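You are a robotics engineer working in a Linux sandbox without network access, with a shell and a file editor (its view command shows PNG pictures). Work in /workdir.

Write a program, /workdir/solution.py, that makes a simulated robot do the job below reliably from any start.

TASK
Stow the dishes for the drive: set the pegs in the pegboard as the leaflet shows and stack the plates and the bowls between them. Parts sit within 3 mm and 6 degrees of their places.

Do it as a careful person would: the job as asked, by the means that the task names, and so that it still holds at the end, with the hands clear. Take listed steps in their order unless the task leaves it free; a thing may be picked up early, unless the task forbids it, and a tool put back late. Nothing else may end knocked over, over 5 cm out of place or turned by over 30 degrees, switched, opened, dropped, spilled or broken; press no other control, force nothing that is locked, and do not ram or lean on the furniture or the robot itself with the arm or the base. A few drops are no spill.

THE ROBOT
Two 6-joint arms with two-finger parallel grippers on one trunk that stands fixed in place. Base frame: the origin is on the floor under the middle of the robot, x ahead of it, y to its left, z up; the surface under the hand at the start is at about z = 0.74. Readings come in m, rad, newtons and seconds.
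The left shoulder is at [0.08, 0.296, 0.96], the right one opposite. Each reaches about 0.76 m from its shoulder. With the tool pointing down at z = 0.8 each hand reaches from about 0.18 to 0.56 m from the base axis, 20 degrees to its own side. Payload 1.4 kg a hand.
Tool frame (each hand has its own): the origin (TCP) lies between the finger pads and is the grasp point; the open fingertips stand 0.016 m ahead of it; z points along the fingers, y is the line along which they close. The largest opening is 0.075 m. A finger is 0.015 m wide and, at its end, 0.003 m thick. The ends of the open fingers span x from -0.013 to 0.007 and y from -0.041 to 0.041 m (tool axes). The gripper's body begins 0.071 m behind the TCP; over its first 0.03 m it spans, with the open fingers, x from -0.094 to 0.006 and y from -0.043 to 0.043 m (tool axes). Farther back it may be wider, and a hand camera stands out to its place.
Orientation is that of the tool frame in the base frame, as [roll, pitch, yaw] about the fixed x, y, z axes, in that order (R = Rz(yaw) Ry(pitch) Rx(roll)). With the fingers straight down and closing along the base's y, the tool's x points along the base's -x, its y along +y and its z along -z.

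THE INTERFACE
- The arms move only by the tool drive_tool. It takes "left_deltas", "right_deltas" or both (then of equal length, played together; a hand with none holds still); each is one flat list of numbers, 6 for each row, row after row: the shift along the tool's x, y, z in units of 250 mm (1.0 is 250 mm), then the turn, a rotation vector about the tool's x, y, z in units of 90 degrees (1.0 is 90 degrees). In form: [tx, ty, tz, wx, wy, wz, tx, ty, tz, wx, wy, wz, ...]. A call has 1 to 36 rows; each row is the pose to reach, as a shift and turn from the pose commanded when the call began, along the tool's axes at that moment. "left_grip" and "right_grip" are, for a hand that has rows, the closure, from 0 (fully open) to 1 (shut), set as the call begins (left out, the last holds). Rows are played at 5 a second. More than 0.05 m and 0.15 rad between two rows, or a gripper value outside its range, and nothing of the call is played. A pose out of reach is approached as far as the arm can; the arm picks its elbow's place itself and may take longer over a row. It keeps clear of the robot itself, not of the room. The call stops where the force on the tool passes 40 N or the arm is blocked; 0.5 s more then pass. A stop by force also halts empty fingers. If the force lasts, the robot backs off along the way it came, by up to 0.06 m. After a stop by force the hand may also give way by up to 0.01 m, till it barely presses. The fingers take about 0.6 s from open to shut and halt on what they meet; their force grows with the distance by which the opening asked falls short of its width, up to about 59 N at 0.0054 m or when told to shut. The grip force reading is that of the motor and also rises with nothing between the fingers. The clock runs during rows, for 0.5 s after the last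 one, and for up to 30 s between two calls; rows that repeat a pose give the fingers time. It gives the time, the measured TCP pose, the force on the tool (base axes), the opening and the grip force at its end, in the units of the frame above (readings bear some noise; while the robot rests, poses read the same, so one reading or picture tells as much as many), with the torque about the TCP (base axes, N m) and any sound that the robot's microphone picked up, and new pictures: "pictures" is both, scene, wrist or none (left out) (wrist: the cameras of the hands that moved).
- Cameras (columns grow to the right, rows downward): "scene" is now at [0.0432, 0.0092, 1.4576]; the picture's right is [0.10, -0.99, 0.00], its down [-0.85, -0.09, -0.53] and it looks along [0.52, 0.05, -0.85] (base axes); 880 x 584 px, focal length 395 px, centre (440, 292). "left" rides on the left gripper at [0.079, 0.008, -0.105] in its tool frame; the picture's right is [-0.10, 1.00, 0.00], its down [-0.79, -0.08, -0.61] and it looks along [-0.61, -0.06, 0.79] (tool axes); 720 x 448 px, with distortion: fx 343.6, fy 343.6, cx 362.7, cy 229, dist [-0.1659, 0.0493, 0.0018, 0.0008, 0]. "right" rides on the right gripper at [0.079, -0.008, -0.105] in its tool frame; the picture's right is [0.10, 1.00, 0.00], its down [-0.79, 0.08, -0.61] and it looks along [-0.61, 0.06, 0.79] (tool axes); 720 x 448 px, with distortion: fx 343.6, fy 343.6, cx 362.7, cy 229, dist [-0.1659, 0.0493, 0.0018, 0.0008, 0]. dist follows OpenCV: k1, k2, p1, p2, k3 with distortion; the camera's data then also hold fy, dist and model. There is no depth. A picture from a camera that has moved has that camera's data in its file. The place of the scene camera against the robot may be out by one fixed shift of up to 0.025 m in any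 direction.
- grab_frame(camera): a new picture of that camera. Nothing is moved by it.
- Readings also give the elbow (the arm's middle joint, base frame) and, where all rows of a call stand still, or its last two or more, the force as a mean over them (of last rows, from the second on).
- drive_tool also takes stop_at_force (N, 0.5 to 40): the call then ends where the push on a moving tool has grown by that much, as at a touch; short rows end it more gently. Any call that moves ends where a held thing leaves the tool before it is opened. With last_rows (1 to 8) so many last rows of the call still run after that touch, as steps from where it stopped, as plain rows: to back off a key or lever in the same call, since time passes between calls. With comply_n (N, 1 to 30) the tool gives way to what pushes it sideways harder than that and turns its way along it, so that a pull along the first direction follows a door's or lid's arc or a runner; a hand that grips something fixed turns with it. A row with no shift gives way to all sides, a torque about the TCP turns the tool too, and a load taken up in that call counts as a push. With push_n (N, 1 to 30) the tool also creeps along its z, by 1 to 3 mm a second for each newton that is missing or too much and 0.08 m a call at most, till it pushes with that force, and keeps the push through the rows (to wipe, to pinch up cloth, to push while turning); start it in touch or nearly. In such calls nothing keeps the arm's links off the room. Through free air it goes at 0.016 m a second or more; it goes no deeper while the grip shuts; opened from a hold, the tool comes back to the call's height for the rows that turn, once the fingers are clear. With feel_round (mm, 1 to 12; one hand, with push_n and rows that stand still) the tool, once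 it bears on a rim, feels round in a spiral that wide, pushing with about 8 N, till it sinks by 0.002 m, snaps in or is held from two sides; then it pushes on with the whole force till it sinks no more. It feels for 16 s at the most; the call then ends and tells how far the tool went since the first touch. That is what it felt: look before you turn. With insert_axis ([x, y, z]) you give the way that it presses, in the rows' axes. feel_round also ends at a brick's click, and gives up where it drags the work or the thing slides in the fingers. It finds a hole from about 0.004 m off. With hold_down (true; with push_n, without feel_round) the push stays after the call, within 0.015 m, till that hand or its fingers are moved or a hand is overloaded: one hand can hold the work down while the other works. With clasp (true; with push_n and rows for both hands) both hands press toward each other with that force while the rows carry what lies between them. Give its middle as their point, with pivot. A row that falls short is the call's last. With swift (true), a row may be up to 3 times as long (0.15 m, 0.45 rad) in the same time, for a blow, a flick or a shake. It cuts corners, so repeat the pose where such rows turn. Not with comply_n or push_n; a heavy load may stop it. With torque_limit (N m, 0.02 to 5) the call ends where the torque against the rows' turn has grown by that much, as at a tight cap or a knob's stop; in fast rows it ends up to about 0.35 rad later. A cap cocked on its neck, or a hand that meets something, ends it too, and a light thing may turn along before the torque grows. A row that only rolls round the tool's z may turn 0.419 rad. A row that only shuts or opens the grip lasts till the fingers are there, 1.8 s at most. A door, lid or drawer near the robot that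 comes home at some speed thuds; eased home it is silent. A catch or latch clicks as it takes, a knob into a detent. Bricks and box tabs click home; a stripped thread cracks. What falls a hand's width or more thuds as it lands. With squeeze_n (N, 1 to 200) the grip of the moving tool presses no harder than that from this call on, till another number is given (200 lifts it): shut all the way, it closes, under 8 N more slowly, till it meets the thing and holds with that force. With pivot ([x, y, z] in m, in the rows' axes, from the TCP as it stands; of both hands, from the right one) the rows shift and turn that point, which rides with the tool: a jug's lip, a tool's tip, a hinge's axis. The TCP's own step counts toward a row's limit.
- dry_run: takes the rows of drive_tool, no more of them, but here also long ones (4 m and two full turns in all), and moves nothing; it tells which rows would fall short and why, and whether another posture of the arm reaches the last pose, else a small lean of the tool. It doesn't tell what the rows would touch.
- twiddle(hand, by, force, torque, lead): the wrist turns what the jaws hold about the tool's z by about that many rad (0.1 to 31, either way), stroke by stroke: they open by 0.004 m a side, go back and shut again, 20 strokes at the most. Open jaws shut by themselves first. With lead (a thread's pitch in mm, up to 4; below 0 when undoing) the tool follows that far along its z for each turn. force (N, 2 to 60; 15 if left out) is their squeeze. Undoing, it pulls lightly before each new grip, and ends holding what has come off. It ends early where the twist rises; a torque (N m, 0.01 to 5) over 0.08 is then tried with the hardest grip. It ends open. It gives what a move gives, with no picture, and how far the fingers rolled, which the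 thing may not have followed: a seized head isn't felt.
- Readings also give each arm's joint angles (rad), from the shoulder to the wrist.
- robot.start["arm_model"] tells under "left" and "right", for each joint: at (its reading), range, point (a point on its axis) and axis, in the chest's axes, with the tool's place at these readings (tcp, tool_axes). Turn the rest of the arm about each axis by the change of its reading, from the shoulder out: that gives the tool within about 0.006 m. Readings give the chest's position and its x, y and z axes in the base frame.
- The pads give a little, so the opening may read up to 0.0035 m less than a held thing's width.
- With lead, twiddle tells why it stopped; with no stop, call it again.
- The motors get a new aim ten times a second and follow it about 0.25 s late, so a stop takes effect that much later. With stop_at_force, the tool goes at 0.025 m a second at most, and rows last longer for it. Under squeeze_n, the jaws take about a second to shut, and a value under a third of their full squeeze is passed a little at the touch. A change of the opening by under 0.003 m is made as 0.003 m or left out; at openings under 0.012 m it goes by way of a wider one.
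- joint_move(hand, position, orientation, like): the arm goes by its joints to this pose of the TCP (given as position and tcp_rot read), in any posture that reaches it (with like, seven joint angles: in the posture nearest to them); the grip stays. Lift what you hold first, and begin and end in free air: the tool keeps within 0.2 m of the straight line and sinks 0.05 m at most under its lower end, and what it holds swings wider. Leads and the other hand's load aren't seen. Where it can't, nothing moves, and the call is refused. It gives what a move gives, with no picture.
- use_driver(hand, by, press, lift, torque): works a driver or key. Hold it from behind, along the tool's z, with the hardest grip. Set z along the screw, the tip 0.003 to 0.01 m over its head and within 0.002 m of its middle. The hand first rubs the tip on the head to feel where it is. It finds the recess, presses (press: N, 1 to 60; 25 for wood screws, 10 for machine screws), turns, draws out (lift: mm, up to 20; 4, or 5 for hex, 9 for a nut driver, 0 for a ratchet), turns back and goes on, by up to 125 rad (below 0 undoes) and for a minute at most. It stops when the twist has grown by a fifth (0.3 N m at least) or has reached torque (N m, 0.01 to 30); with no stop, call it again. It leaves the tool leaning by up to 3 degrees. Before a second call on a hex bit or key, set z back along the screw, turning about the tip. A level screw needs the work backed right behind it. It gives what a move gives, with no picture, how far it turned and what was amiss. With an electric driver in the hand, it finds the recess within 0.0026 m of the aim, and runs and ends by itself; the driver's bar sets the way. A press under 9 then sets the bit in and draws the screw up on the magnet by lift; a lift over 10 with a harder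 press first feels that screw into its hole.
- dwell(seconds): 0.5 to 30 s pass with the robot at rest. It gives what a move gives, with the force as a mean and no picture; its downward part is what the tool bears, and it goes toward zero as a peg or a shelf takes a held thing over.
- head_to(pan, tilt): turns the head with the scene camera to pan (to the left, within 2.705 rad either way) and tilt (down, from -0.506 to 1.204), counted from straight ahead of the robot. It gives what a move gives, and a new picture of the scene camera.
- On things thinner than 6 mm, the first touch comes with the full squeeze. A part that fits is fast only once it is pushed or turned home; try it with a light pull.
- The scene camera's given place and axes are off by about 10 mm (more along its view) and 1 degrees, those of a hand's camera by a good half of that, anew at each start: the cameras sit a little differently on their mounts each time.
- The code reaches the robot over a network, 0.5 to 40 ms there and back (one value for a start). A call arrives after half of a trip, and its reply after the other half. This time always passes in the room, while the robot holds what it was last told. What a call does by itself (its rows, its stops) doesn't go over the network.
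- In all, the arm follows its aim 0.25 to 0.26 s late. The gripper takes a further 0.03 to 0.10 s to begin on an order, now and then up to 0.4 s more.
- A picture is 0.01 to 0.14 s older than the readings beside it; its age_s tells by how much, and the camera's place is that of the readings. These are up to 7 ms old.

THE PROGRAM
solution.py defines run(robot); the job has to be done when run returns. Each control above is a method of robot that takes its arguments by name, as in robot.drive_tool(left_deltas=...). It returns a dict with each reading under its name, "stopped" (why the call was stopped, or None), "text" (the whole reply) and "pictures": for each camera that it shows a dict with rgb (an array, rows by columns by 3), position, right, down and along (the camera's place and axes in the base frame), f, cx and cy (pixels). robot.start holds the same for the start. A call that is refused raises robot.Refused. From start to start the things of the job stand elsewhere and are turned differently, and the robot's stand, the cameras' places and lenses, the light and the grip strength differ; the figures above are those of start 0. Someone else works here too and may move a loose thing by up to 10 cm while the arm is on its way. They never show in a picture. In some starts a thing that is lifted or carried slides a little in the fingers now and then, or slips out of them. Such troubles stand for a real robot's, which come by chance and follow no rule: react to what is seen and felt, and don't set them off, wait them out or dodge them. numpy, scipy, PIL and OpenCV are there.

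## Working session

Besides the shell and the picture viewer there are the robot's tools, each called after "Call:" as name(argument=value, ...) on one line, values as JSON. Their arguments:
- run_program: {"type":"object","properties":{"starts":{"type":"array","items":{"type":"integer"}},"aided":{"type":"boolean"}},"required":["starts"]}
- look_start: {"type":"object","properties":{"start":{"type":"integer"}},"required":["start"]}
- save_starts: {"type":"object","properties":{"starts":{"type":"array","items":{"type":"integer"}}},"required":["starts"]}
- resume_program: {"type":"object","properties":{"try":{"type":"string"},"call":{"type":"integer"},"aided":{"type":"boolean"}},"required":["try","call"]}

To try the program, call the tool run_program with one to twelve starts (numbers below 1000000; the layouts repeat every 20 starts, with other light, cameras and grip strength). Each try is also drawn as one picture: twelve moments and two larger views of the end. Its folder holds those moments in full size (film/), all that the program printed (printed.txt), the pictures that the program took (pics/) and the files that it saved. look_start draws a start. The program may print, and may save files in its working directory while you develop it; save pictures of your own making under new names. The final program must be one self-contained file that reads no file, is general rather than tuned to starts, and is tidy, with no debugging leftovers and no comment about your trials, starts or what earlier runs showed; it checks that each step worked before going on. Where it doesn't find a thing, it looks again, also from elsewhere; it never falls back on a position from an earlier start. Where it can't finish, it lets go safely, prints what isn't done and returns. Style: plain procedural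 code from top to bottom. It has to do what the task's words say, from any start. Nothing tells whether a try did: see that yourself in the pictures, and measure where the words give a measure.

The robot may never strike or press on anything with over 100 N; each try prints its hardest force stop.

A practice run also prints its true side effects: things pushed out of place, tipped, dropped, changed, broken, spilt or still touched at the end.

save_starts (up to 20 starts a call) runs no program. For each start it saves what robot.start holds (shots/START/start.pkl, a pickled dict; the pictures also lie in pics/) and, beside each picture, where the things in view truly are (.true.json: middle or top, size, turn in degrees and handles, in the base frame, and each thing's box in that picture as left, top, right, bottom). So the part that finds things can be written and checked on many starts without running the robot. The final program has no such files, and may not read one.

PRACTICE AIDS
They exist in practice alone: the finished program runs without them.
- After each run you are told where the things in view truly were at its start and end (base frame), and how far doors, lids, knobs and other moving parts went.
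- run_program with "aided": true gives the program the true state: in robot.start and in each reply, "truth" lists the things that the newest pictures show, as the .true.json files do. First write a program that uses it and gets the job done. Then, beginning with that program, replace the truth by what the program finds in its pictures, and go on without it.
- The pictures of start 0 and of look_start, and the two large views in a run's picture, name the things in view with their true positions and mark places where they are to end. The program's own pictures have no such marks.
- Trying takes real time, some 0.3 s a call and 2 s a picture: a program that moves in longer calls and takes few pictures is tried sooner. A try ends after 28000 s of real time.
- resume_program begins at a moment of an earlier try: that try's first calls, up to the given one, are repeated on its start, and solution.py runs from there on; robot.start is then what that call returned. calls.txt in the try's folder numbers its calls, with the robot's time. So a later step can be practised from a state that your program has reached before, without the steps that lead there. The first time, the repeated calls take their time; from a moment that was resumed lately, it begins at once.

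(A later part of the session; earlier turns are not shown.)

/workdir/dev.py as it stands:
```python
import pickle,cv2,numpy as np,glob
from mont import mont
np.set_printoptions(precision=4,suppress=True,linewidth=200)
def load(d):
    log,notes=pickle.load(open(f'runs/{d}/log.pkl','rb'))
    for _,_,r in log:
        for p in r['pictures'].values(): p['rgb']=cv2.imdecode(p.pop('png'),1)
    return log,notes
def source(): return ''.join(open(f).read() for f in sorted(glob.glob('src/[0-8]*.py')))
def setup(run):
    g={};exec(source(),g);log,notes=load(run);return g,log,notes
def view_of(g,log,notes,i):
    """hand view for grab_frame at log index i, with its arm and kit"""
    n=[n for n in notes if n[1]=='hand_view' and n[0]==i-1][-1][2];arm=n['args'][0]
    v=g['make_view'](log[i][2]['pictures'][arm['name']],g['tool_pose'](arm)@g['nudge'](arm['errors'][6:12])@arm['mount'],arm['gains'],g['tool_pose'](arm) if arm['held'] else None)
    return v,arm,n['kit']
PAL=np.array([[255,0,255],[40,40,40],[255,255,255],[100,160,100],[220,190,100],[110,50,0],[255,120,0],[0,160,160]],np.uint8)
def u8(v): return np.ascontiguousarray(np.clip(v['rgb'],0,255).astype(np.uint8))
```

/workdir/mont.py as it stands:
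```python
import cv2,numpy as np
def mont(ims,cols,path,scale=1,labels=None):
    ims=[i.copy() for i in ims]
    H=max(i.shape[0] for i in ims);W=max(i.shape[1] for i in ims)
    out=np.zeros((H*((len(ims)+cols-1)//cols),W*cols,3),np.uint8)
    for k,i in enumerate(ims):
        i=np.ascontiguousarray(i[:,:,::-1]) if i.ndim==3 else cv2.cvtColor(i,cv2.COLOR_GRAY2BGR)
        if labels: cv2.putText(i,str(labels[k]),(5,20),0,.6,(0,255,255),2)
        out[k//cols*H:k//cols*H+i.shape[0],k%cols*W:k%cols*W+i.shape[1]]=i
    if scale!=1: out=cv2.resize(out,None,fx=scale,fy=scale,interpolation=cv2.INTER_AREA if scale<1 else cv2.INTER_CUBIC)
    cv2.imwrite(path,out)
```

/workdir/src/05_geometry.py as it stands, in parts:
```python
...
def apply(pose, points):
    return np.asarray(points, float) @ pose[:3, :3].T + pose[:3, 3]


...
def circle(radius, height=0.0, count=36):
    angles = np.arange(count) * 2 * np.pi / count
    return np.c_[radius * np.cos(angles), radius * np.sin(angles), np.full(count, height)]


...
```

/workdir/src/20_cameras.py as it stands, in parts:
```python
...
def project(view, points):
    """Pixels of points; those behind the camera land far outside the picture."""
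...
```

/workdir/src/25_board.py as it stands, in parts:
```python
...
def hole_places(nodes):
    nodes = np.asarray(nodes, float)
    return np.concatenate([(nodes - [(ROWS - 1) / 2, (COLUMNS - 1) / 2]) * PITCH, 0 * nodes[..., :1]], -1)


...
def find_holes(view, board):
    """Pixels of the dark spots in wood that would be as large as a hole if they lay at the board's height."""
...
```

View /workdir/tmp/a.png

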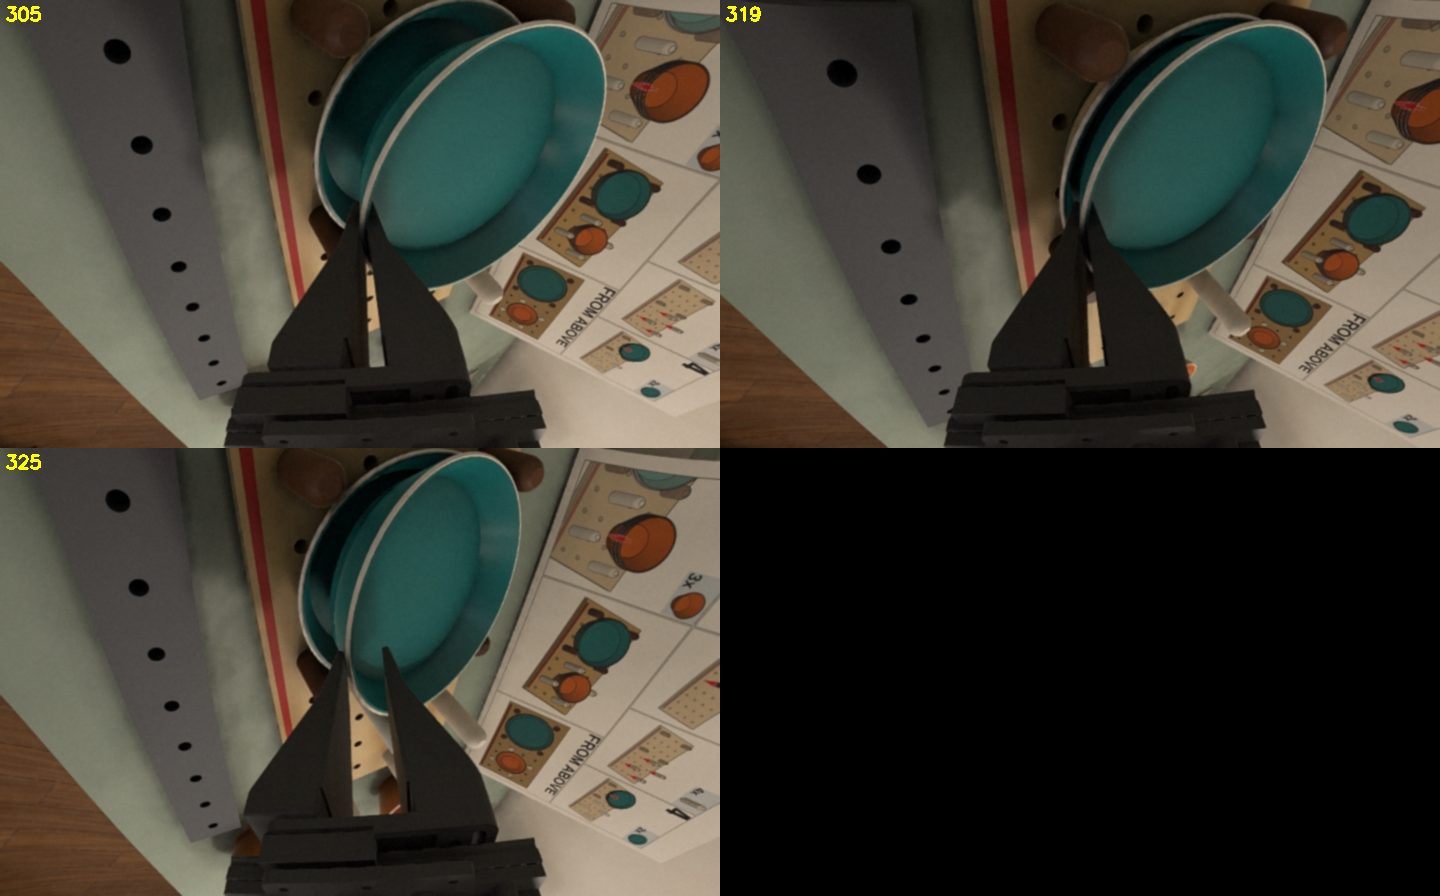

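```bash
cd /workdir && cat > holes.py <<'EOF'
import sys
from dev import *
ims=[];lab=[]
for a in sys.argv[1:]:
    run,idx=a.split(':');g,log,notes=setup(run);globals().update(g)
    for i in idx.split(','):
        v,arm,kit=view_of(g,log,notes,int(i));im=u8(v);B=arm.get('board',kit['board'])
        for p in find_holes(v,B): cv2.circle(im,tuple(np.int32(p).tolist()),14,(255,0,0),1)
        for p in project(v,apply(B,hole_places(np.mgrid[:4,:8].reshape(2,-1).T))): cv2.circle(im,tuple(np.int32(p).tolist()),2,(0,255,0),-1)
        ims.append(im);lab.append(i)
mont(ims,2 if len(ims)<5 else 3,'tmp/a.png',1 if len(ims)<5 else .8,lab)
EOF
python3 holes.py 017_start13:323,364,406 017_start16:305,319 017_start7:296
```

```text
(no output)
```

View /workdir/tmp/a.png

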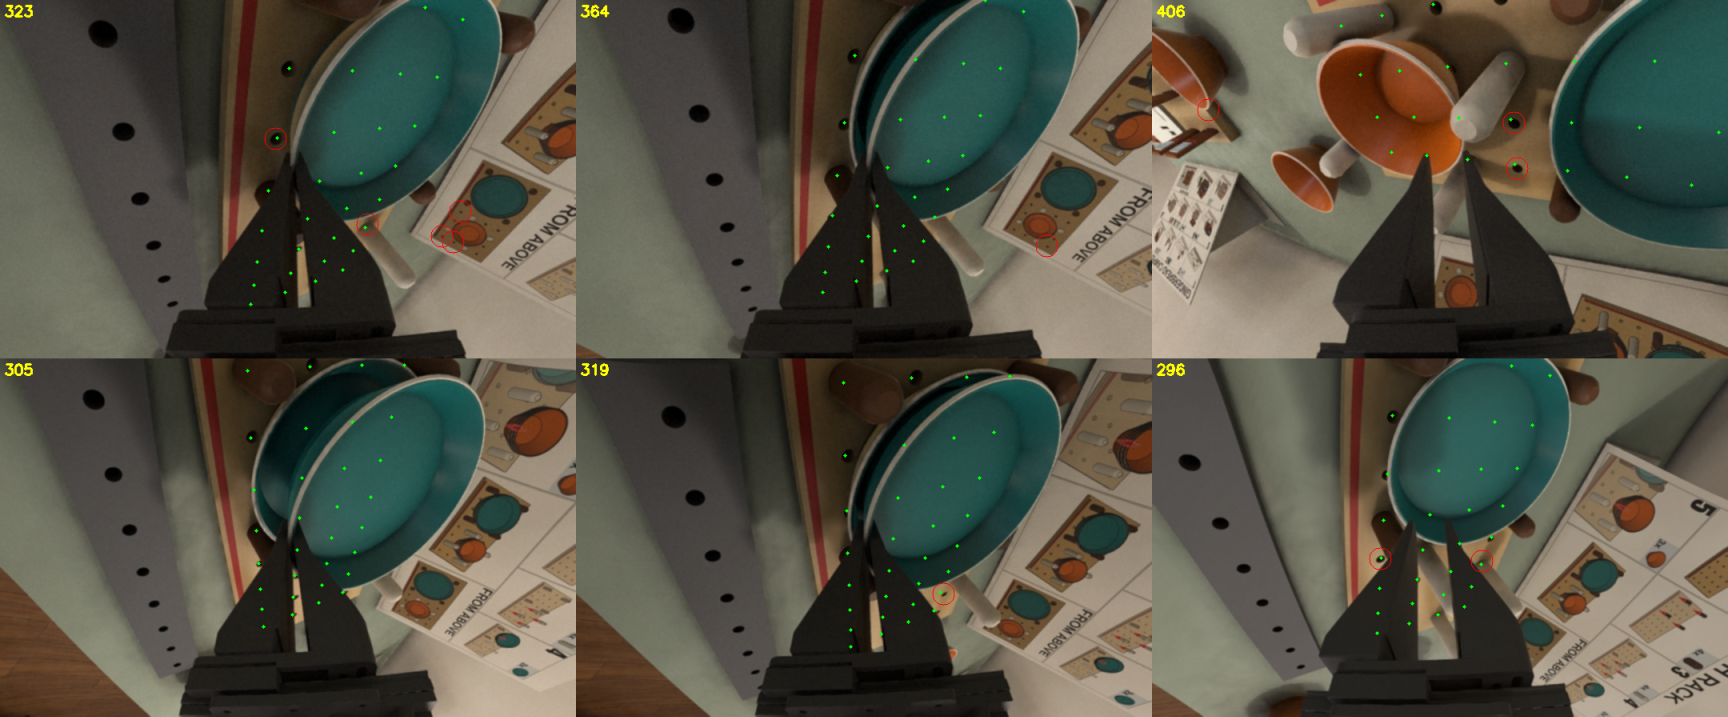

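```bash
cd /workdir && wc -l src/*.py && cat src/00_head.py src/05_geometry.py src/10_kinematics.py
```

```text
   52 src/00_head.py
   82 src/05_geometry.py
   92 src/10_kinematics.py
  125 src/15_motion.py
   74 src/20_cameras.py
  128 src/25_board.py
  135 src/30_shapes.py
  134 src/40_plan.py
   28 src/50_travel.py
   48 src/55_survey.py
   73 src/60_calibration.py
  176 src/70_steps.py
   21 src/80_run.py
 1168 total
"""Stow the dishes: set the pegs as the leaflet shows, then stack the plates and bowls between them.

The grid of holes in the pegboard is the yardstick for everything. Each arm calibrates its joints and
its camera against it, and every grasp and placing is guided and checked by the hand's camera.
"""
from itertools import permutations

import cv2
import numpy as np
from scipy.optimize import least_squares

# The kit (m). The board's frame lies in the middle of its top, x away from the red stripe, y to the left.
# A peg's frame lies in its shoulder and a dish's in the middle of its white rim, both with z upward.
TABLE_Z = 0.74
BOARD_Z = 0.754
HOLDER_Z = 0.756
PITCH = 0.04
HOLE_RADIUS = 0.004
ROWS, COLUMNS = 4, 8
PEG_RADIUS = 0.01
PIN_LENGTH = 0.011
PEG_LENGTH = {"short": 0.042, "tall": 0.072}
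DISH = {
    "plate": {"radius": 0.0715, "height": 0.0303, "slope": 0.53, "nesting": 0.0105, "count": 2, "pegs": "short"},
    "bowl": {"radius": 0.0501, "height": 0.0478, "slope": 0.43, "nesting": 0.009, "count": 3, "pegs": "tall"},
}

# The leaflet: places as (row from the stripe, column from the right end).
PEG_NODES = {"short": [(3, 7), (3, 4), (0, 7), (0, 4)], "tall": [(3, 2), (2, 0), (1, 3), (0, 1)]}
STACK_NODE = {"plate": (1.5, 5.5), "bowl": (1.5, 1.5)}

# The arms.
JOINTS = [0, 1, 3, 4, 5, 6]
DEAD_BAND = np.array([0.004, 0.0, 0.016, 0.016, 0.012, 0.013])
SHOULDER_FRICTION = 0.063
CREEP_STRIDE = np.array([0.008, 0.008, 0.008, 0.02, 0.02, 0.02])
STIFFNESS = np.array([80.0, 80.0, 80.0, 10.0, 10.0, 10.0])
HAND_CENTRE = np.array([-0.04, 0.0, -0.12])
FULL_OPENING = 0.075
FINGERTIP = np.array([0.0052, 0.002, 0.016])

UP = np.array([0.0, 0.0, 1.0])
OTHER, DARK, WHITE, TABLE, WOOD, BROWN, ORANGE, TEAL = range(8)
COLOUR = {"short": BROWN, "tall": WHITE, "plate": TEAL, "bowl": ORANGE}
NAME = {"short": "short peg", "tall": "tall peg", "plate": "plate", "bowl": "bowl"}
WOOD_RGB = np.array([170.0, 136.0, 89.0])


class Trouble(Exception):
    """A step did not work out."""


# ---------------------------------------------------------------- geometry

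def turn(vector):
    return cv2.Rodrigues(np.array(vector, float))[0]


def turn_vector(matrix):
    axis = np.array([matrix[2, 1] - matrix[1, 2], matrix[0, 2] - matrix[2, 0], matrix[1, 0] - matrix[0, 1]]) / 2
    size = np.linalg.norm(axis)
    return axis * np.arctan2(size, (np.trace(matrix) - 1) / 2) / max(size, 1e-12)


def frame(position=(0, 0, 0), rotation=np.eye(3)):
    pose = np.eye(4)
    pose[:3, :3] = rotation
    pose[:3, 3] = position
    return pose


def nudge(six):
    """The pose made of a shift and a rotation vector."""
    return frame(six[:3], turn(six[3:]))


def invert(pose):
    return frame(-pose[:3, :3].T @ pose[:3, 3], pose[:3, :3].T)


def apply(pose, points):
    return np.asarray(points, float) @ pose[:3, :3].T + pose[:3, 3]


def shifted(pose, shift):
    return frame(pose[:3, 3] + shift, pose[:3, :3])


def unit(vector):
    return vector / np.maximum(np.linalg.norm(vector, axis=-1, keepdims=True), 1e-12)


def tidy_rotation(matrix):
    left, _, right = np.linalg.svd(matrix)
    return left @ right


def heading(pose):
    return np.arctan2(pose[1, 0], pose[0, 0])


def spin(angle):
    return frame(rotation=turn(angle * UP))


def upright(pose, axis=UP):
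    """The pose turned the shortest way until its z lies along the axis."""
    hinge = np.cross(pose[:3, 2], axis)
    return frame(pose[:3, 3], turn(unit(hinge) * np.arctan2(np.linalg.norm(hinge), pose[:3, 2] @ axis)) @ pose[:3, :3])


def lean(pose):
    return np.arccos(np.clip(pose[2, 2], -1, 1))


def apart(pose, other):
    return np.linalg.norm(pose[:2, 3] - other[:2, 3])


def circle(radius, height=0.0, count=36):
    angles = np.arange(count) * 2 * np.pi / count
    return np.c_[radius * np.cos(angles), radius * np.sin(angles), np.full(count, height)]


def hand_pose(position, yaw, tilt, roll=0.0):
    """Fingers down, swung by tilt toward the direction yaw and by roll toward its left."""
    return frame(position, turn(yaw * UP) @ turn([roll, 0, 0]) @ turn([0, -tilt, 0]) @ np.diag([-1.0, 1.0, -1.0]))


def between(start, end, share):
    rotation = start[:3, :3] @ turn(share * turn_vector(start[:3, :3].T @ end[:3, :3]))
    return frame(start[:3, 3] + share * (end[:3, 3] - start[:3, 3]), rotation)


# ---------------------------------------------------------------- kinematics

def make_arm(robot, name):
    model = robot.start["arm_model"][name]
    chest = np.array(robot.start["chest position"])
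    arm = {
        "robot": robot, "name": name, "side": 1 if name == "left" else -1,
        "zero": np.array(model["at"])[JOINTS], "range": np.array(model["range"])[JOINTS],
        "points": np.array(model["point"])[JOINTS] + chest, "axes": unit(np.array(model["axis"])[JOINTS]),
        "tool": frame(model["tcp"] + chest, tidy_rotation(np.array(model["tool_axes"]).T)),
        "lag": np.zeros(6), "errors": np.zeros(18), "sightings": [], "tips": None,
        "gains": np.ones(3), "held": None, "parked": False, "calibrated": False,
    }
    arm["range"] += [0.04, -0.04]
    arm["range"][2, 0] = 0.45
    read_arm(arm, robot.start)
    arm["mount"] = invert(forward(arm, arm["q"])[0]) @ camera_pose(robot.start["pictures"][name])
    return arm


def forward(arm, q):
    """Tool pose and Jacobian at the joint angles q."""
    chain, points, axes = np.eye(4), [], []
    for point, axis, angle in zip(arm["points"], arm["axes"], q - arm["zero"]):
        points.append(apply(chain, point))
        axes.append(chain[:3, :3] @ axis)
        rotation = turn(axis * angle)
        chain = chain @ frame(point - rotation @ point, rotation)
    pose, axes = chain @ arm["tool"], np.array(axes)
    return pose, np.vstack([np.cross(axes, pose[:3, 3] - np.array(points)).T, axes.T])


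def true_forward(arm, q, errors=None):
    """As forward, with the calibrated errors: joint offsets, sag under gravity and the place of the stand."""
    errors = arm["errors"] if errors is None else errors
    pose, jacobian = forward(arm, q)
    weight = pose[:3, :3] @ HAND_CENTRE
    load = -jacobian[2] - np.cross(jacobian[3:].T, weight)[:, 2]
    sag = np.array([0.0, errors[12], 0.02 + errors[13], 0.1 + errors[14], 0.1 + errors[14], 0.0])
    pose, jacobian = forward(arm, q + errors[:6] + sag * load)
    return shifted(pose, errors[15:18]), jacobian


def pose_error(goal, pose):
    return np.r_[goal[:3, 3] - pose[:3, 3], turn_vector(goal[:3, :3] @ pose[:3, :3].T)]


def inverse(arm, goal, q, model=true_forward):
    """Joint angles for a pose, starting from q, and how far they miss it."""
    scale = np.array([1, 1, 1, 0.2, 0.2, 0.2])
    for _ in range(25):
        pose, jacobian = model(arm, q)
        miss, jacobian = scale * pose_error(goal, pose), scale[:, None] * jacobian
        if np.linalg.norm(miss) < 5e-5:
            break
        step = np.linalg.solve(jacobian.T @ jacobian + 2e-5 * np.eye(6), jacobian.T @ miss)
        q = np.clip(q + step / max(1.0, np.abs(step).max() / 0.5), *arm["range"].T)
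    return q, np.linalg.norm(miss)


def read_arm(arm, reply):
    name = arm["name"]
    roll, pitch, yaw = reply[name + "_tcp_rot"]
    pose = frame(reply[name + "_position"], turn(yaw * UP) @ turn([0, pitch, 0]) @ turn([roll, 0, 0]))
    q = np.array(reply[name + "_joint angles"])[JOINTS]
    reached, jacobian = forward(arm, q)
    scale = np.array([5, 5, 5, 1, 1, 1.0])
    jacobian = scale[:, None] * jacobian
    arm["q"] = q + np.linalg.solve(jacobian.T @ jacobian + np.eye(6), jacobian.T @ (scale * pose_error(pose, reached)))
    arm["opening"] = reply[name + "_gripper_width"]


def tool_pose(arm):
    return true_forward(arm, arm["q"])[0]


def arm_base(arm):
    """The point on the arm's upright first axis at the shoulder's height."""
    return np.r_[arm["points"][0, :2], arm["points"][1, 2]] + arm["errors"][15:18]


def azimuth(arm, pose):
    x, y = pose[:2, 3] - arm_base(arm)[:2]
    return np.arctan2(y, x)


def point_jacobian(arm, point):
    """Where a point of the tool is, and how it moves with each joint."""
    pose, jacobian = true_forward(arm, arm["q"])
    return apply(pose, point), jacobian[:3] + np.cross(jacobian[3:].T, pose[:3, :3] @ point).T
```

```bash
cd /workdir && cat src/15_motion.py src/20_cameras.py
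```

```text
# ---------------------------------------------------------------- motion

def play(arm, aims, rest=2, opening=None):
    """Send aims for the joints as rows. arm["lag"] keeps how far the joints trail their aims."""
    name, origin = arm["name"], invert(forward(arm, arm["q"] + arm["lag"])[0])
    rows = [np.eye(4)]
    for aim in aims:
        last, pose = rows[-1], origin @ forward(arm, aim)[0]
        gap = pose_error(pose, last)
        count = int(max(np.linalg.norm(gap[:3]) / 0.048, np.linalg.norm(gap[3:]) / 0.145)) + 1
        rows += [between(last, pose, (k + 1) / count) for k in range(count)]
    rows += [rows[-1]] * rest
    grip = {} if opening is None else {name + "_grip": float(1 - opening / FULL_OPENING)}
    arm["parked"] = False
    for first in range(1, len(rows), 36):
        part = [invert(rows[first - 1]) @ row for row in rows[first:first + 36]]
        deltas = [np.r_[row[:3, 3] / 0.25, turn_vector(row[:3, :3]) / (np.pi / 2)] for row in part]
        reply = arm["robot"].drive_tool(**{name + "_deltas": np.ravel(deltas).tolist()}, **grip)
        read_arm(arm, reply)
        if reply["stopped"] or "out of reach" in reply["text"]:
            arm["lag"] = np.zeros(6)
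            raise Trouble(f"the {name} arm was held up ({reply['stopped'] or 'out of reach'})")
    arm["lag"] = aims[-1] - arm["q"]


def dead_band(arm, q):
    """How far each joint's aim must lead to overcome its friction, which grows with the shoulder's load."""
    lever = apply(forward(arm, q)[0], HAND_CENTRE)[:2] - arm["points"][0, :2]
    return DEAD_BAND + np.eye(6)[1] * SHOULDER_FRICTION * np.linalg.norm(lever)


def drive(arm, path, rest=2, opening=None):
    """Follow joint angles, with each joint's aim led by its dead band."""
    aims, last, way, run_up = [], arm["q"], arm["lag"] / dead_band(arm, arm["q"]), np.zeros(6)
    for q in path:
        step = q - last
        moves = np.abs(step) > 0.0005
        run_up = np.where(moves & (step * run_up < 0), 0.0, run_up) + step
        way = np.where(moves, np.sign(step), way)
        aims.append(q + way * dead_band(arm, q))
        last = q
    play(arm, aims, rest, opening)
    # A joint that slid to a stop trails its aim by the dead band, which sets the reckoning right again.
    short = (last - arm["q"]) * np.sign(run_up)
    slid = (np.abs(run_up) > 0.01) & (np.abs(run_up) - short > 0.004) & (np.abs(short) < 0.025)
    arm["lag"] = np.where(slid, dead_band(arm, last) * np.sign(run_up), arm["lag"])


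def swing(arm, start, end, share):
    """A pose between two others, on an arc round the arm's base."""
    angles = azimuth(arm, start), azimuth(arm, end)
    axis = frame(arm_base(arm))
    ends = [spin(-angle) @ invert(axis) @ pose for angle, pose in zip(angles, (start, end))]
    return axis @ spin(angles[0] + share * (angles[1] - angles[0])) @ between(*ends, share)


def move(arm, *legs, **options):
    """Go through legs of (pose, metres per row)."""
    q, pose, path = arm["q"], tool_pose(arm), []
    for goal, stride in legs:
        gap = pose_error(goal, pose)
        count = int(max(np.linalg.norm(gap[:3]) / stride, np.linalg.norm(gap[3:]) / (3.5 * stride))) + 1
        for k in range(count):
            q, miss = inverse(arm, swing(arm, pose, goal, (k + 1) / count), q)
            path.append(q)
        if miss > 0.02:
            raise Trouble(f"a pose is out of the {arm['name']} arm's reach")
        pose = goal
    drive(arm, path, **options)


def easy_lag(arm):
    """A lead at which no joint moves or presses."""
    limit = dead_band(arm, arm["q"]) * [0.2, 0.6, 0.2, 0.3, 0.3, 0.3]
    return np.clip(arm["lag"], -limit, limit)


def creep(arm, step, slack, tries=4, touching=False):
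    """Turn the joints by a small step, urging each on till it is within its slack of it."""
    goal, band = arm["q"] + step, dead_band(arm, arm["q"])
    for attempt in range(tries):
        q, way = arm["q"], np.sign(goal - arm["q"])
        moves = (np.abs(goal - q) > slack) & (step != 0)
        if not moves.any():
            return
        lag = np.where(moves, way * np.maximum(arm["lag"] * way + 0.1 * band * (attempt > 0), 0.9 * band), easy_lag(arm))
        count = int(np.max(np.abs(goal - q) * moves / CREEP_STRIDE)) + 1
        play(arm, [q + lag + moves * (goal - q) * (k + 1) / count for k in range(count)])
        if not touching:
            arm["lag"] = np.where(moves & ((arm["q"] - q) * way > 0.004), band * way, arm["lag"])


def settle(arm, point, target, within, hold_height=False, **options):
    """Creep with the shoulder and the wrist until a point of the tool is at the target.

    With hold_height the shoulder waits, so that a later turn of it alone takes the point there.
    """
    place, jacobian = point_jacobian(arm, point)
    step, used = np.zeros(6), [1, 3, 4]
    step[used] = np.clip(np.linalg.solve(jacobian[:, used], target - place), -0.1, 0.1)
    step[1] *= not hold_height
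    creep(arm, step, within * np.array([1, 2, 1, 1, 1, 1]) / np.linalg.norm(jacobian + 1e-9, axis=0), **options)


def lower(arm, point, height, **options):
    """Bring a point of the tool to a height, or lightly onto what is in its way, and return where it got to.

    The shoulder alone turns, which keeps the point on a known arc whatever the friction does.
    """
    place, jacobian = point_jacobian(arm, point)
    creep(arm, np.eye(6)[1] * (height - place[2]) / jacobian[2, 1], 0.0025 / abs(jacobian[2, 1]), **options)
    return point_jacobian(arm, point)[0][2]


def press(arm, point, force):
    """Lead the aims so that a point of the tool pushes with a force."""
    torque = point_jacobian(arm, point)[1].T @ force
    play(arm, [arm["q"] + torque / STIFFNESS + dead_band(arm, arm["q"]) * np.sign(torque) * [0, 1, 1, 0, 0, 0]])


def set_fingers(arm, opening):
    play(arm, [arm["q"] + easy_lag(arm)], rest=1)
    play(arm, [arm["q"] + easy_lag(arm)], rest=3, opening=opening)


# ---------------------------------------------------------------- cameras

def camera_pose(picture):
    return frame(picture["position"], tidy_rotation(np.c_[picture["right"], picture["down"], picture["along"]]))


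def make_view(picture, pose, gains, grip=None):
    lens = np.array([[picture["f"], 0, picture["cx"]], [0, picture.get("fy", picture["f"]), picture["cy"]], [0, 0, 1]])
    rgb = cv2.GaussianBlur((picture["rgb"] * gains).astype(np.float32), (0, 0), 0.6)
    bend = np.array(picture.get("dist", np.zeros(5)), float)
    return {"rgb": rgb, "classes": classify(rgb), "lens": lens, "bend": bend, "pose": pose, "grip": grip}


def hand_view(arm):
    picture = arm["robot"].grab_frame(camera=arm["name"])["pictures"][arm["name"]]
    tool = tool_pose(arm)
    return make_view(picture, tool @ nudge(arm["errors"][6:12]) @ arm["mount"], arm["gains"], tool if arm["held"] else None)


def project(view, points):
    """Pixels of points; those behind the camera land far outside the picture."""
    local = apply(invert(view["pose"]), points)
    flat = local[..., :2] / np.maximum(local[..., 2:], 1e-3)
    x, y = np.moveaxis(np.clip(flat, -5, 5), -1, 0)
    k1, k2, p1, p2, k3 = view["bend"]
    r2 = x * x + y * y
    gain = 1 + r2 * (k1 + r2 * (k2 + r2 * k3))
    u = x * gain + 2 * p1 * x * y + p2 * (r2 + 2 * x * x)
    v = y * gain + 2 * p2 * x * y + p1 * (r2 + 2 * y * y)
    return np.stack([u, v], -1) * np.diag(view["lens"])[:2] + view["lens"][:2, 2]


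def rays(view, pixels):
    pixels = np.asarray(pixels, float).reshape(-1, 1, 2)
    flat = cv2.undistortPointsIter(pixels, view["lens"], view["bend"], None, None, (cv2.TERM_CRITERIA_COUNT, 20, 0))
    return np.c_[flat[:, 0], np.ones(len(flat))] @ view["pose"][:3, :3].T


def on_plane(view, pixels, plane):
    """Where the pixels' rays meet the x-y plane of a frame, in that frame."""
    eye, directions = apply(invert(plane), view["pose"][:3, 3]), rays(view, pixels) @ plane[:3, :3]
    return eye + directions * eye[2] / np.maximum(-directions[:, 2:], 1e-3)


def in_picture(view, pixels, margin=3):
    height, width = view["rgb"].shape[:2]
    return np.all((pixels >= margin) & (pixels <= [width - 1 - margin, height - 1 - margin]), axis=-1)


def sample(image, pixels):
    """Interpolated values of an image at an array of pixels."""
    grid = np.asarray(pixels, np.float32).reshape(-1, pixels.shape[-2], 2)
    values = cv2.remap(image, grid[..., 0], grid[..., 1], cv2.INTER_LINEAR, borderMode=cv2.BORDER_REPLICATE)
    return values.reshape(pixels.shape[:-1] + image.shape[2:])


def classify(rgb):
    """The colour class of white-balanced pixels."""
    red, green, blue = np.moveaxis(rgb + 1, -1, 0)
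    warm, yellow = np.log(red / green), np.log(green / blue)
    lush = yellow - 1.6 * warm
    tests = [(warm < -0.25) & (green > 22), (warm > 0.55) & (red > 85), (warm > 0.22) & (lush < -0.1) & (red < 125),
             (warm > 0.13) & (yellow > 0.28) & (red > 70), (lush > 0.11) & (green > 40), red < 88, warm < 0.2]
    return np.select(tests, [TEAL, ORANGE, BROWN, WOOD, TABLE, DARK, WHITE], OTHER).astype(np.uint8)


def classes_at(view, points):
    """The colour classes in which points show; OTHER outside the picture."""
    pixels = project(view, points)
    inside = in_picture(view, pixels)
    columns, rows = np.moveaxis(np.round(pixels * inside[..., None]).astype(int), -1, 0)
    return np.where(inside, view["classes"][rows, columns], OTHER)
```

```bash
cd /workdir && cat src/25_board.py src/30_shapes.py
```

```text
# ---------------------------------------------------------------- the board

def hole_places(nodes):
    nodes = np.asarray(nodes, float)
    return np.concatenate([(nodes - [(ROWS - 1) / 2, (COLUMNS - 1) / 2]) * PITCH, 0 * nodes[..., :1]], -1)


def nearest_nodes(points):
    exact = points[:, :2] / PITCH + [(ROWS - 1) / 2, (COLUMNS - 1) / 2]
    return np.round(exact), np.linalg.norm(exact - np.round(exact), axis=1) * PITCH


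def find_holes(view, board):
    """Pixels of the dark spots in wood that would be as large as a hole if they lay at the board's height."""
    rgb = view["rgb"]
    span = 41 if view["pose"][2, 3] < 1.25 else 11
    ratio = rgb[..., 0] / np.maximum(cv2.morphologyEx(rgb[..., 0], cv2.MORPH_CLOSE, np.ones((span, span))), 1)
    _, labels, boxes, _ = cv2.connectedComponentsWithStats((ratio < (0.55 if span > 11 else 0.7)).astype(np.uint8))
    wood = (rgb[..., 0] > np.maximum(1.35 * rgb[..., 2], 45)) & (np.abs(rgb[..., 1] / (rgb[..., 0] + 1) - 0.775) < 0.175)
    spots = []
    for label, (x, y, width, height, area) in enumerate(boxes):
        corners = np.array([[x, y], [x + width - 1, y + height - 1]])
        if area < 3 or max(width, height) > span or not in_picture(view, corners, 3).all():
            continue
        window = np.s_[y - 3:y + height + 3, x - 3:x + width + 3]
        spot = (labels[window] == label).astype(np.uint8)
        near = cv2.dilate(spot, np.ones((3, 3))) > 0
        ring = (cv2.dilate(spot, np.ones((7, 7))) > 0) & ~near
        if wood[window][ring].mean() < 0.93:
            continue
        red = rgb[window][..., 0]
        darkness = np.clip((0.85 - red / np.median(red[ring])) / 0.4, 0, 1) * near
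        moments = cv2.moments(darkness.astype(np.float32))
        if moments["m00"] > 1.5:
            spots.append([x - 3 + moments["m10"] / moments["m00"], y - 3 + moments["m01"] / moments["m00"], moments["m00"]])
    if not spots:
        return np.zeros((0, 2))
    spots = np.array(spots)
    middle, across, along = (on_plane(view, spots[:, :2] + step, board) for step in ([0, 0], [1, 0], [0, 1]))
    size = np.sqrt(spots[:, 2] * np.abs(np.cross(across - middle, along - middle)[:, 2]) / np.pi) / HOLE_RADIUS
    return spots[(size > 0.7) & (size < 1.35), :2]


def fit_holes(view, pixels, nodes, prior, spread):
    """The board's pose near a prior that best explains the holes, and each hole's error in pixels."""
    def misses(x):
        return project(view, apply(prior @ nudge(x * spread), hole_places(nodes))) - pixels
    x = least_squares(lambda x: np.r_[misses(x).ravel() / 0.3, x], np.zeros(6), loss="soft_l1", max_nfev=30).x
    return prior @ nudge(x * spread), np.linalg.norm(misses(x), axis=1)


def grow_lattice(view, pixels, seed, board, spread):
    """Match holes to an endless grid, outward from one of them."""
    points = on_plane(view, pixels, board)
    board = board @ frame(points[seed] - hole_places(nearest_nodes(points)[0][seed]))
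    pose, distance = board, np.linalg.norm(points - points[seed], axis=1)
    for reach, slack in ((1.6, 0.012), (3.0, 0.01), (9.0, 0.008), (9.0, 0.003)):
        nodes, off = nearest_nodes(on_plane(view, pixels, pose))
        used = (distance < reach * PITCH) & (off < slack)
        if used.sum() < 3:
            return pose, nodes[:0], np.inf
        pose, errors = fit_holes(view, pixels[used], nodes[used], board, spread)
    return pose, nodes[used], np.median(errors)


def find_board(view, board, doubt=0.003, tilt_doubt=0.008):
    """The board's pose as this view shows it and the number of holes that vouch for it, or None."""
    pixels = find_holes(view, board)
    if len(pixels) < 4:
        return None, 0
    points = on_plane(view, pixels, board)
    steps = (points[:, None] - points[None]) @ [1, 1j, 0]
    neighbours = np.abs(np.abs(steps) / PITCH - 1) < 0.2
    if neighbours.sum() >= 12:
        twist = np.angle(np.sum(steps[neighbours] ** 4)) / 4
        board = board @ nudge([0, 0, 0, 0, 0, twist * (abs(twist) > 0.05)])
    spread = np.array([doubt, doubt, 0.4 * tilt_doubt, tilt_doubt, tilt_doubt, 3 * doubt])
    seeds = np.argsort(-neighbours.sum(1), kind="stable")[:6:2]
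    pose, nodes, error = max((grow_lattice(view, pixels, seed, board, spread) for seed in seeds), key=lambda fit: len(fit[1]))
    if len(nodes) < 4 or error > 0.6:
        return None, 0
    inside = hole_places(np.mgrid[:ROWS, :COLUMNS].reshape(2, -1).T)
    beside = hole_places([(row, column) for row in range(ROWS) for column in (-1.2, COLUMNS + 0.2)]
                         + [(row, column) for row in (-1.4, ROWS + 0.2) for column in range(COLUMNS)])
    choices = []
    for shift in np.mgrid[-9:10, -9:10].reshape(2, -1).T:
        count = np.all((nodes >= shift) & (nodes < shift + [ROWS, COLUMNS]), axis=1).sum()
        if count < 0.5 * len(nodes):
            continue
        option = pose @ frame(np.r_[shift * PITCH, 0])
        astray = np.sum(classes_at(view, apply(option, inside)) == TABLE) + np.sum(classes_at(view, apply(option, beside)) == WOOD)
        choices.append((count - astray - 30 * np.linalg.norm(option[:2, 3] - board[:2, 3]), count, option))
    if not choices:
        return None, 0
    _, count, pose = max(choices, key=lambda choice: choice[0])
    return pose, count


def track_board(view, board):
    """The board's pose where it is known to within some millimetres, from however few holes show, or None."""
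    pixels = find_holes(view, board)
    if len(pixels) < 2:
        return None
    pose = board
    for slack in (0.011, 0.003, 0.0012):
        nodes, off = nearest_nodes(on_plane(view, pixels, pose))
        used = (off < slack) & np.all((nodes >= 0) & (nodes < [ROWS, COLUMNS]), axis=1)
        if used.sum() < 2:
            return None
        pose = fit_holes(view, pixels[used], nodes[used], board, np.array([0.003, 0.003, 0.001, 0.006, 0.006, 0.008]))[0]
    return pose


def level(pose, height):
    return frame([pose[0, 3], pose[1, 3], height], turn(heading(pose) * UP))


def white_balance(view, board):
    """The gains that give the board's wood its usual colour."""
    pixels = project(view, apply(board, hole_places(np.mgrid[:ROWS - 1, :COLUMNS - 1].reshape(2, -1).T + 0.5)))
    colours = sample(view["rgb"], pixels)[in_picture(view, pixels)]
    return WOOD_RGB / np.median(colours[colours[:, 0] > 0.7 * np.percentile(colours[:, 0], 80)], axis=0)


def node_pose(board, node):
    return board @ frame(hole_places(node))


# ---------------------------------------------------------------- pegs and dishes in pictures

def peg_body(kind):
    length = PEG_LENGTH[kind]
    return np.r_[circle(PEG_RADIUS), circle(PEG_RADIUS, length - 0.007), circle(0.0086, length - 0.0031), circle(0.005, length)]


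def across(view, pose, points, reach):
    """Pixels of a closed line on a body, its outward normals, and the picture's colours along them."""
    pixels = project(view, apply(pose, points))
    normals = unit((np.roll(pixels, -1, 0) - np.roll(pixels, 1, 0)) @ [[0, -1], [1, 0]])
    normals *= np.sign(np.sum(normals * (pixels - pixels.mean(0))))
    steps = np.arange(-2 * reach, 2 * reach + 1) / 2
    return pixels, normals, steps, sample(view["rgb"], pixels[:, None] + steps[:, None] * normals[:, None])


def best_steps(score, steps):
    """Where each row of scores peaks, finer than a step, and how high."""
    rows, best = np.arange(len(score)), np.clip(score.argmax(1), 1, len(steps) - 2)
    before, peak, after = (score[rows, best + k] for k in (-1, 0, 1))
    return steps[best] + np.clip(0.25 * (after - before) / np.maximum(2 * peak - before - after, 1e-6), -0.5, 0.5), peak


def trace_peg(view, pose, kind, reach):
    """Points on a peg's outline, the normals there, the edges that the picture shows for them and their weights."""
    body = peg_body(kind)
    local = apply(invert(view["pose"]) @ pose, body)
    flat = (local[:, :2] / local[:, 2:]).astype(np.float32)
    hull = cv2.convexHull(flat, returnPoints=False)[:, 0]
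    hull = np.r_[hull, hull[0]]
    run = np.r_[0, np.cumsum(np.linalg.norm(np.diff(flat[hull], axis=0), axis=1))]
    points = np.transpose([np.interp(np.arange(120) * run[-1] / 120, run, axis) for axis in body[hull].T])
    pixels, normals, steps, colours = across(view, pose, points, reach + 4)
    classes = classify(cv2.blur(colours, (3, 3)))
    hidden, dim = np.zeros(len(points), bool), np.full((len(points), 1), kind == "short")
    if view["grip"] is not None:
        # The pads cover a held peg's sides, and its head mirrors the dark fingers.
        _, aside, ahead = apply(invert(view["grip"]) @ pose, points).T
        hidden = (ahead < FINGERTIP[2] + 0.006) & (np.abs(aside) > 0.007)
        dim |= points[:, 2:] > PEG_LENGTH[kind] - 0.008
    own = ((classes == COLOUR[kind]) | dim & np.isin(classes, (DARK, BROWN))).astype(float)
    rise = colours[:, 9:-7] - colours[:, 7:-9]
    change = np.where(dim, 0.6 * rise.sum(2), np.linalg.norm(rise, axis=2))
    inside, outside = (own[:, :-16] + own[:, 3:-13]) / 2, (own[:, 13:-3] + own[:, 16:]) / 2
    steps = steps[8:-8]
    gate = cv2.blur(inside * (1 - np.where(dim, 0.4, 0.8) * outside), (7, 1)) * np.exp(-0.5 * (steps / reach) ** 2)
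    rows, best = np.arange(len(gate)), (change * gate).argmax(1)
    near = np.abs(steps - steps[best, None]) <= 1.5
    light = colours ** 2
    offsets = best_steps(np.linalg.norm(light[:, 9:-7] - light[:, 7:-9], axis=2) * near, steps)[0]
    weights = np.clip(change[rows, best] / 20, 0, 1) * (gate[rows, best] > 0.3) * in_picture(view, pixels) * ~hidden
    return points, normals, pixels + offsets[:, None] * normals, weights


def trace_rim(view, pose, kind, reach):
    """As trace_peg, for the white line round a dish."""
    points = circle(DISH[kind]["radius"], count=120)
    pixels, normals, steps, colours = across(view, pose, points, reach + 6)
    blue, own = colours.min(2), cv2.dilate((classify(colours) == COLOUR[kind]).astype(np.uint8), np.ones((1, 5)))
    ridge = cv2.blur(blue, (3, 1))[:, 12:-12] - np.maximum(blue[:, 4:-20], blue[:, 20:-4])
    steps = steps[12:-12]
    gate = np.maximum(own[:, 3:-21], 0.7 * own[:, 21:-3]) * np.exp(-0.5 * (steps / reach) ** 2)
    rows, best = np.arange(len(gate)), (ridge * gate).argmax(1)
    crest = np.clip(blue[:, 12:-12] - (blue[rows, best + 12] - 0.6 * ridge[rows, best])[:, None], 1e-6, None)
    crest *= np.abs(steps - steps[best, None]) <= 3
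    offsets = crest @ steps / crest.sum(1)
    weights = np.clip((ridge * (gate > 0))[rows, best] / 30, 0, 1) * in_picture(view, pixels)
    return points, normals, pixels + offsets[:, None] * normals, weights


def fit_body(view, kind, start, prior, spread, reaches=(8, 4, 2, 2)):
    """Refine a body's pose from its edges. Returns the pose and the share of its outline that agrees."""
    trace = trace_peg if kind in PEG_LENGTH else trace_rim
    pose = start
    for reach in reaches:
        points, normals, edges, weights = trace(view, pose, kind, reach)

        def misses(pose):
            return np.sum((project(view, apply(pose, points)) - edges) * normals, axis=1)

        for softness in (1.0, 0.5, 0.25):
            miss, off = misses(pose), pose_error(invert(prior) @ pose, np.eye(4))
            slopes = np.transpose([misses(prior @ nudge(off + 1e-5 * step)) - miss for step in np.eye(6)]) / 1e-5 * spread
            trust = weights / (1 + (miss / (softness * reach)) ** 2) ** 2
            step = np.linalg.solve(slopes.T @ (trust[:, None] * slopes) + np.eye(6), -slopes.T @ (trust * miss) - off / spread)
            pose = prior @ nudge(off + step * spread)
    return pose, np.mean((np.abs(misses(pose)) < 1) & (weights > 0.25))


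def peg_scores(view, kind, feet, axes):
    """How well pegs with these shoulders and axes would fill patches of their colour, and no more."""
    feet, axes = np.broadcast_arrays(feet[:, None], axes[..., None, :])
    sight = unit(feet + 0.02 * axes - view["pose"][:3, 3])
    side = unit(np.cross(axes, sight))
    along = np.cross(sight, side)

    def share(marks):
        run, wide, beyond = np.array(marks).T[..., None]
        points = feet + (0.003 + run * (PEG_LENGTH[kind] - 0.011)) * axes + PEG_RADIUS * (wide * side + beyond * along)
        return np.mean(classes_at(view, points) == COLOUR[kind], axis=1)

    runs = np.linspace(0, 1, 4)
    inside = [(run, wide, 0) for run in runs for wide in (-0.6, 0, 0.6)] + 3 * [(0, 0, -0.45), (1, 0, 0.55)]
    outside = [(run, wide, 0) for run in runs for wide in (-1.45, 1.45)] + 3 * [(0, 0, -1.4), (1, 0, 1.45)]
    return share(inside) - share(outside)


def dish_scores(view, kind, centres):
    """How well level dishes with their rims round these centres would fill patches of their colour, and no more."""
    def share(*radii):
        ring = np.concatenate([circle(radius * DISH[kind]["radius"], count=16) for radius in radii])
        return np.mean(classes_at(view, centres[:, None] + ring) == COLOUR[kind], axis=1)
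    return share(0.4, 0.7, 0.88) - share(1.12, 1.3)


def find_upright(view, kind, middle, reach):
    """Poses of the upright things of a kind within reach of a point at their own height, the likeliest first."""
    step = 0.002 if kind in PEG_LENGTH else 0.004
    places = middle + np.mgrid[-reach[0]:reach[0]:step, -reach[1]:reach[1]:step, :1].reshape(3, -1).T
    if kind in PEG_LENGTH:
        places = places[classes_at(view, places + PEG_LENGTH[kind] / 2 * UP) == COLOUR[kind]]
        scores, width = peg_scores(view, kind, places, UP), 2 * PEG_RADIUS
    else:
        places = places[np.any(classes_at(view, places[:, None] + circle(0.025, count=4)) == COLOUR[kind], axis=1)]
        scores, width = dish_scores(view, kind, places), 1.5 * DISH[kind]["radius"]
    found, reaches = [], (8, 4, 2, 2) if view["pose"][2, 3] < 1.25 else (3, 2, 1)
    while len(scores) and scores.max() > 0.4 and len(found) < 12:
        distance = np.linalg.norm(places - places[scores.argmax()], axis=1)
        guess = frame(places[(distance < width / 3) & (scores > scores.max() - 0.05)].mean(0))
        pose, agreement = fit_body(view, kind, guess, guess, np.array([0.01, 0.01, 0.002, 0.01, 0.01, 1e-4]), reaches)
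        found.append((scores.max() + agreement, agreement, pose))
        scores[distance < width] = 0
    return [pose for _, agreement, pose in sorted(found, key=lambda find: -find[0]) if agreement > 0.35]
```

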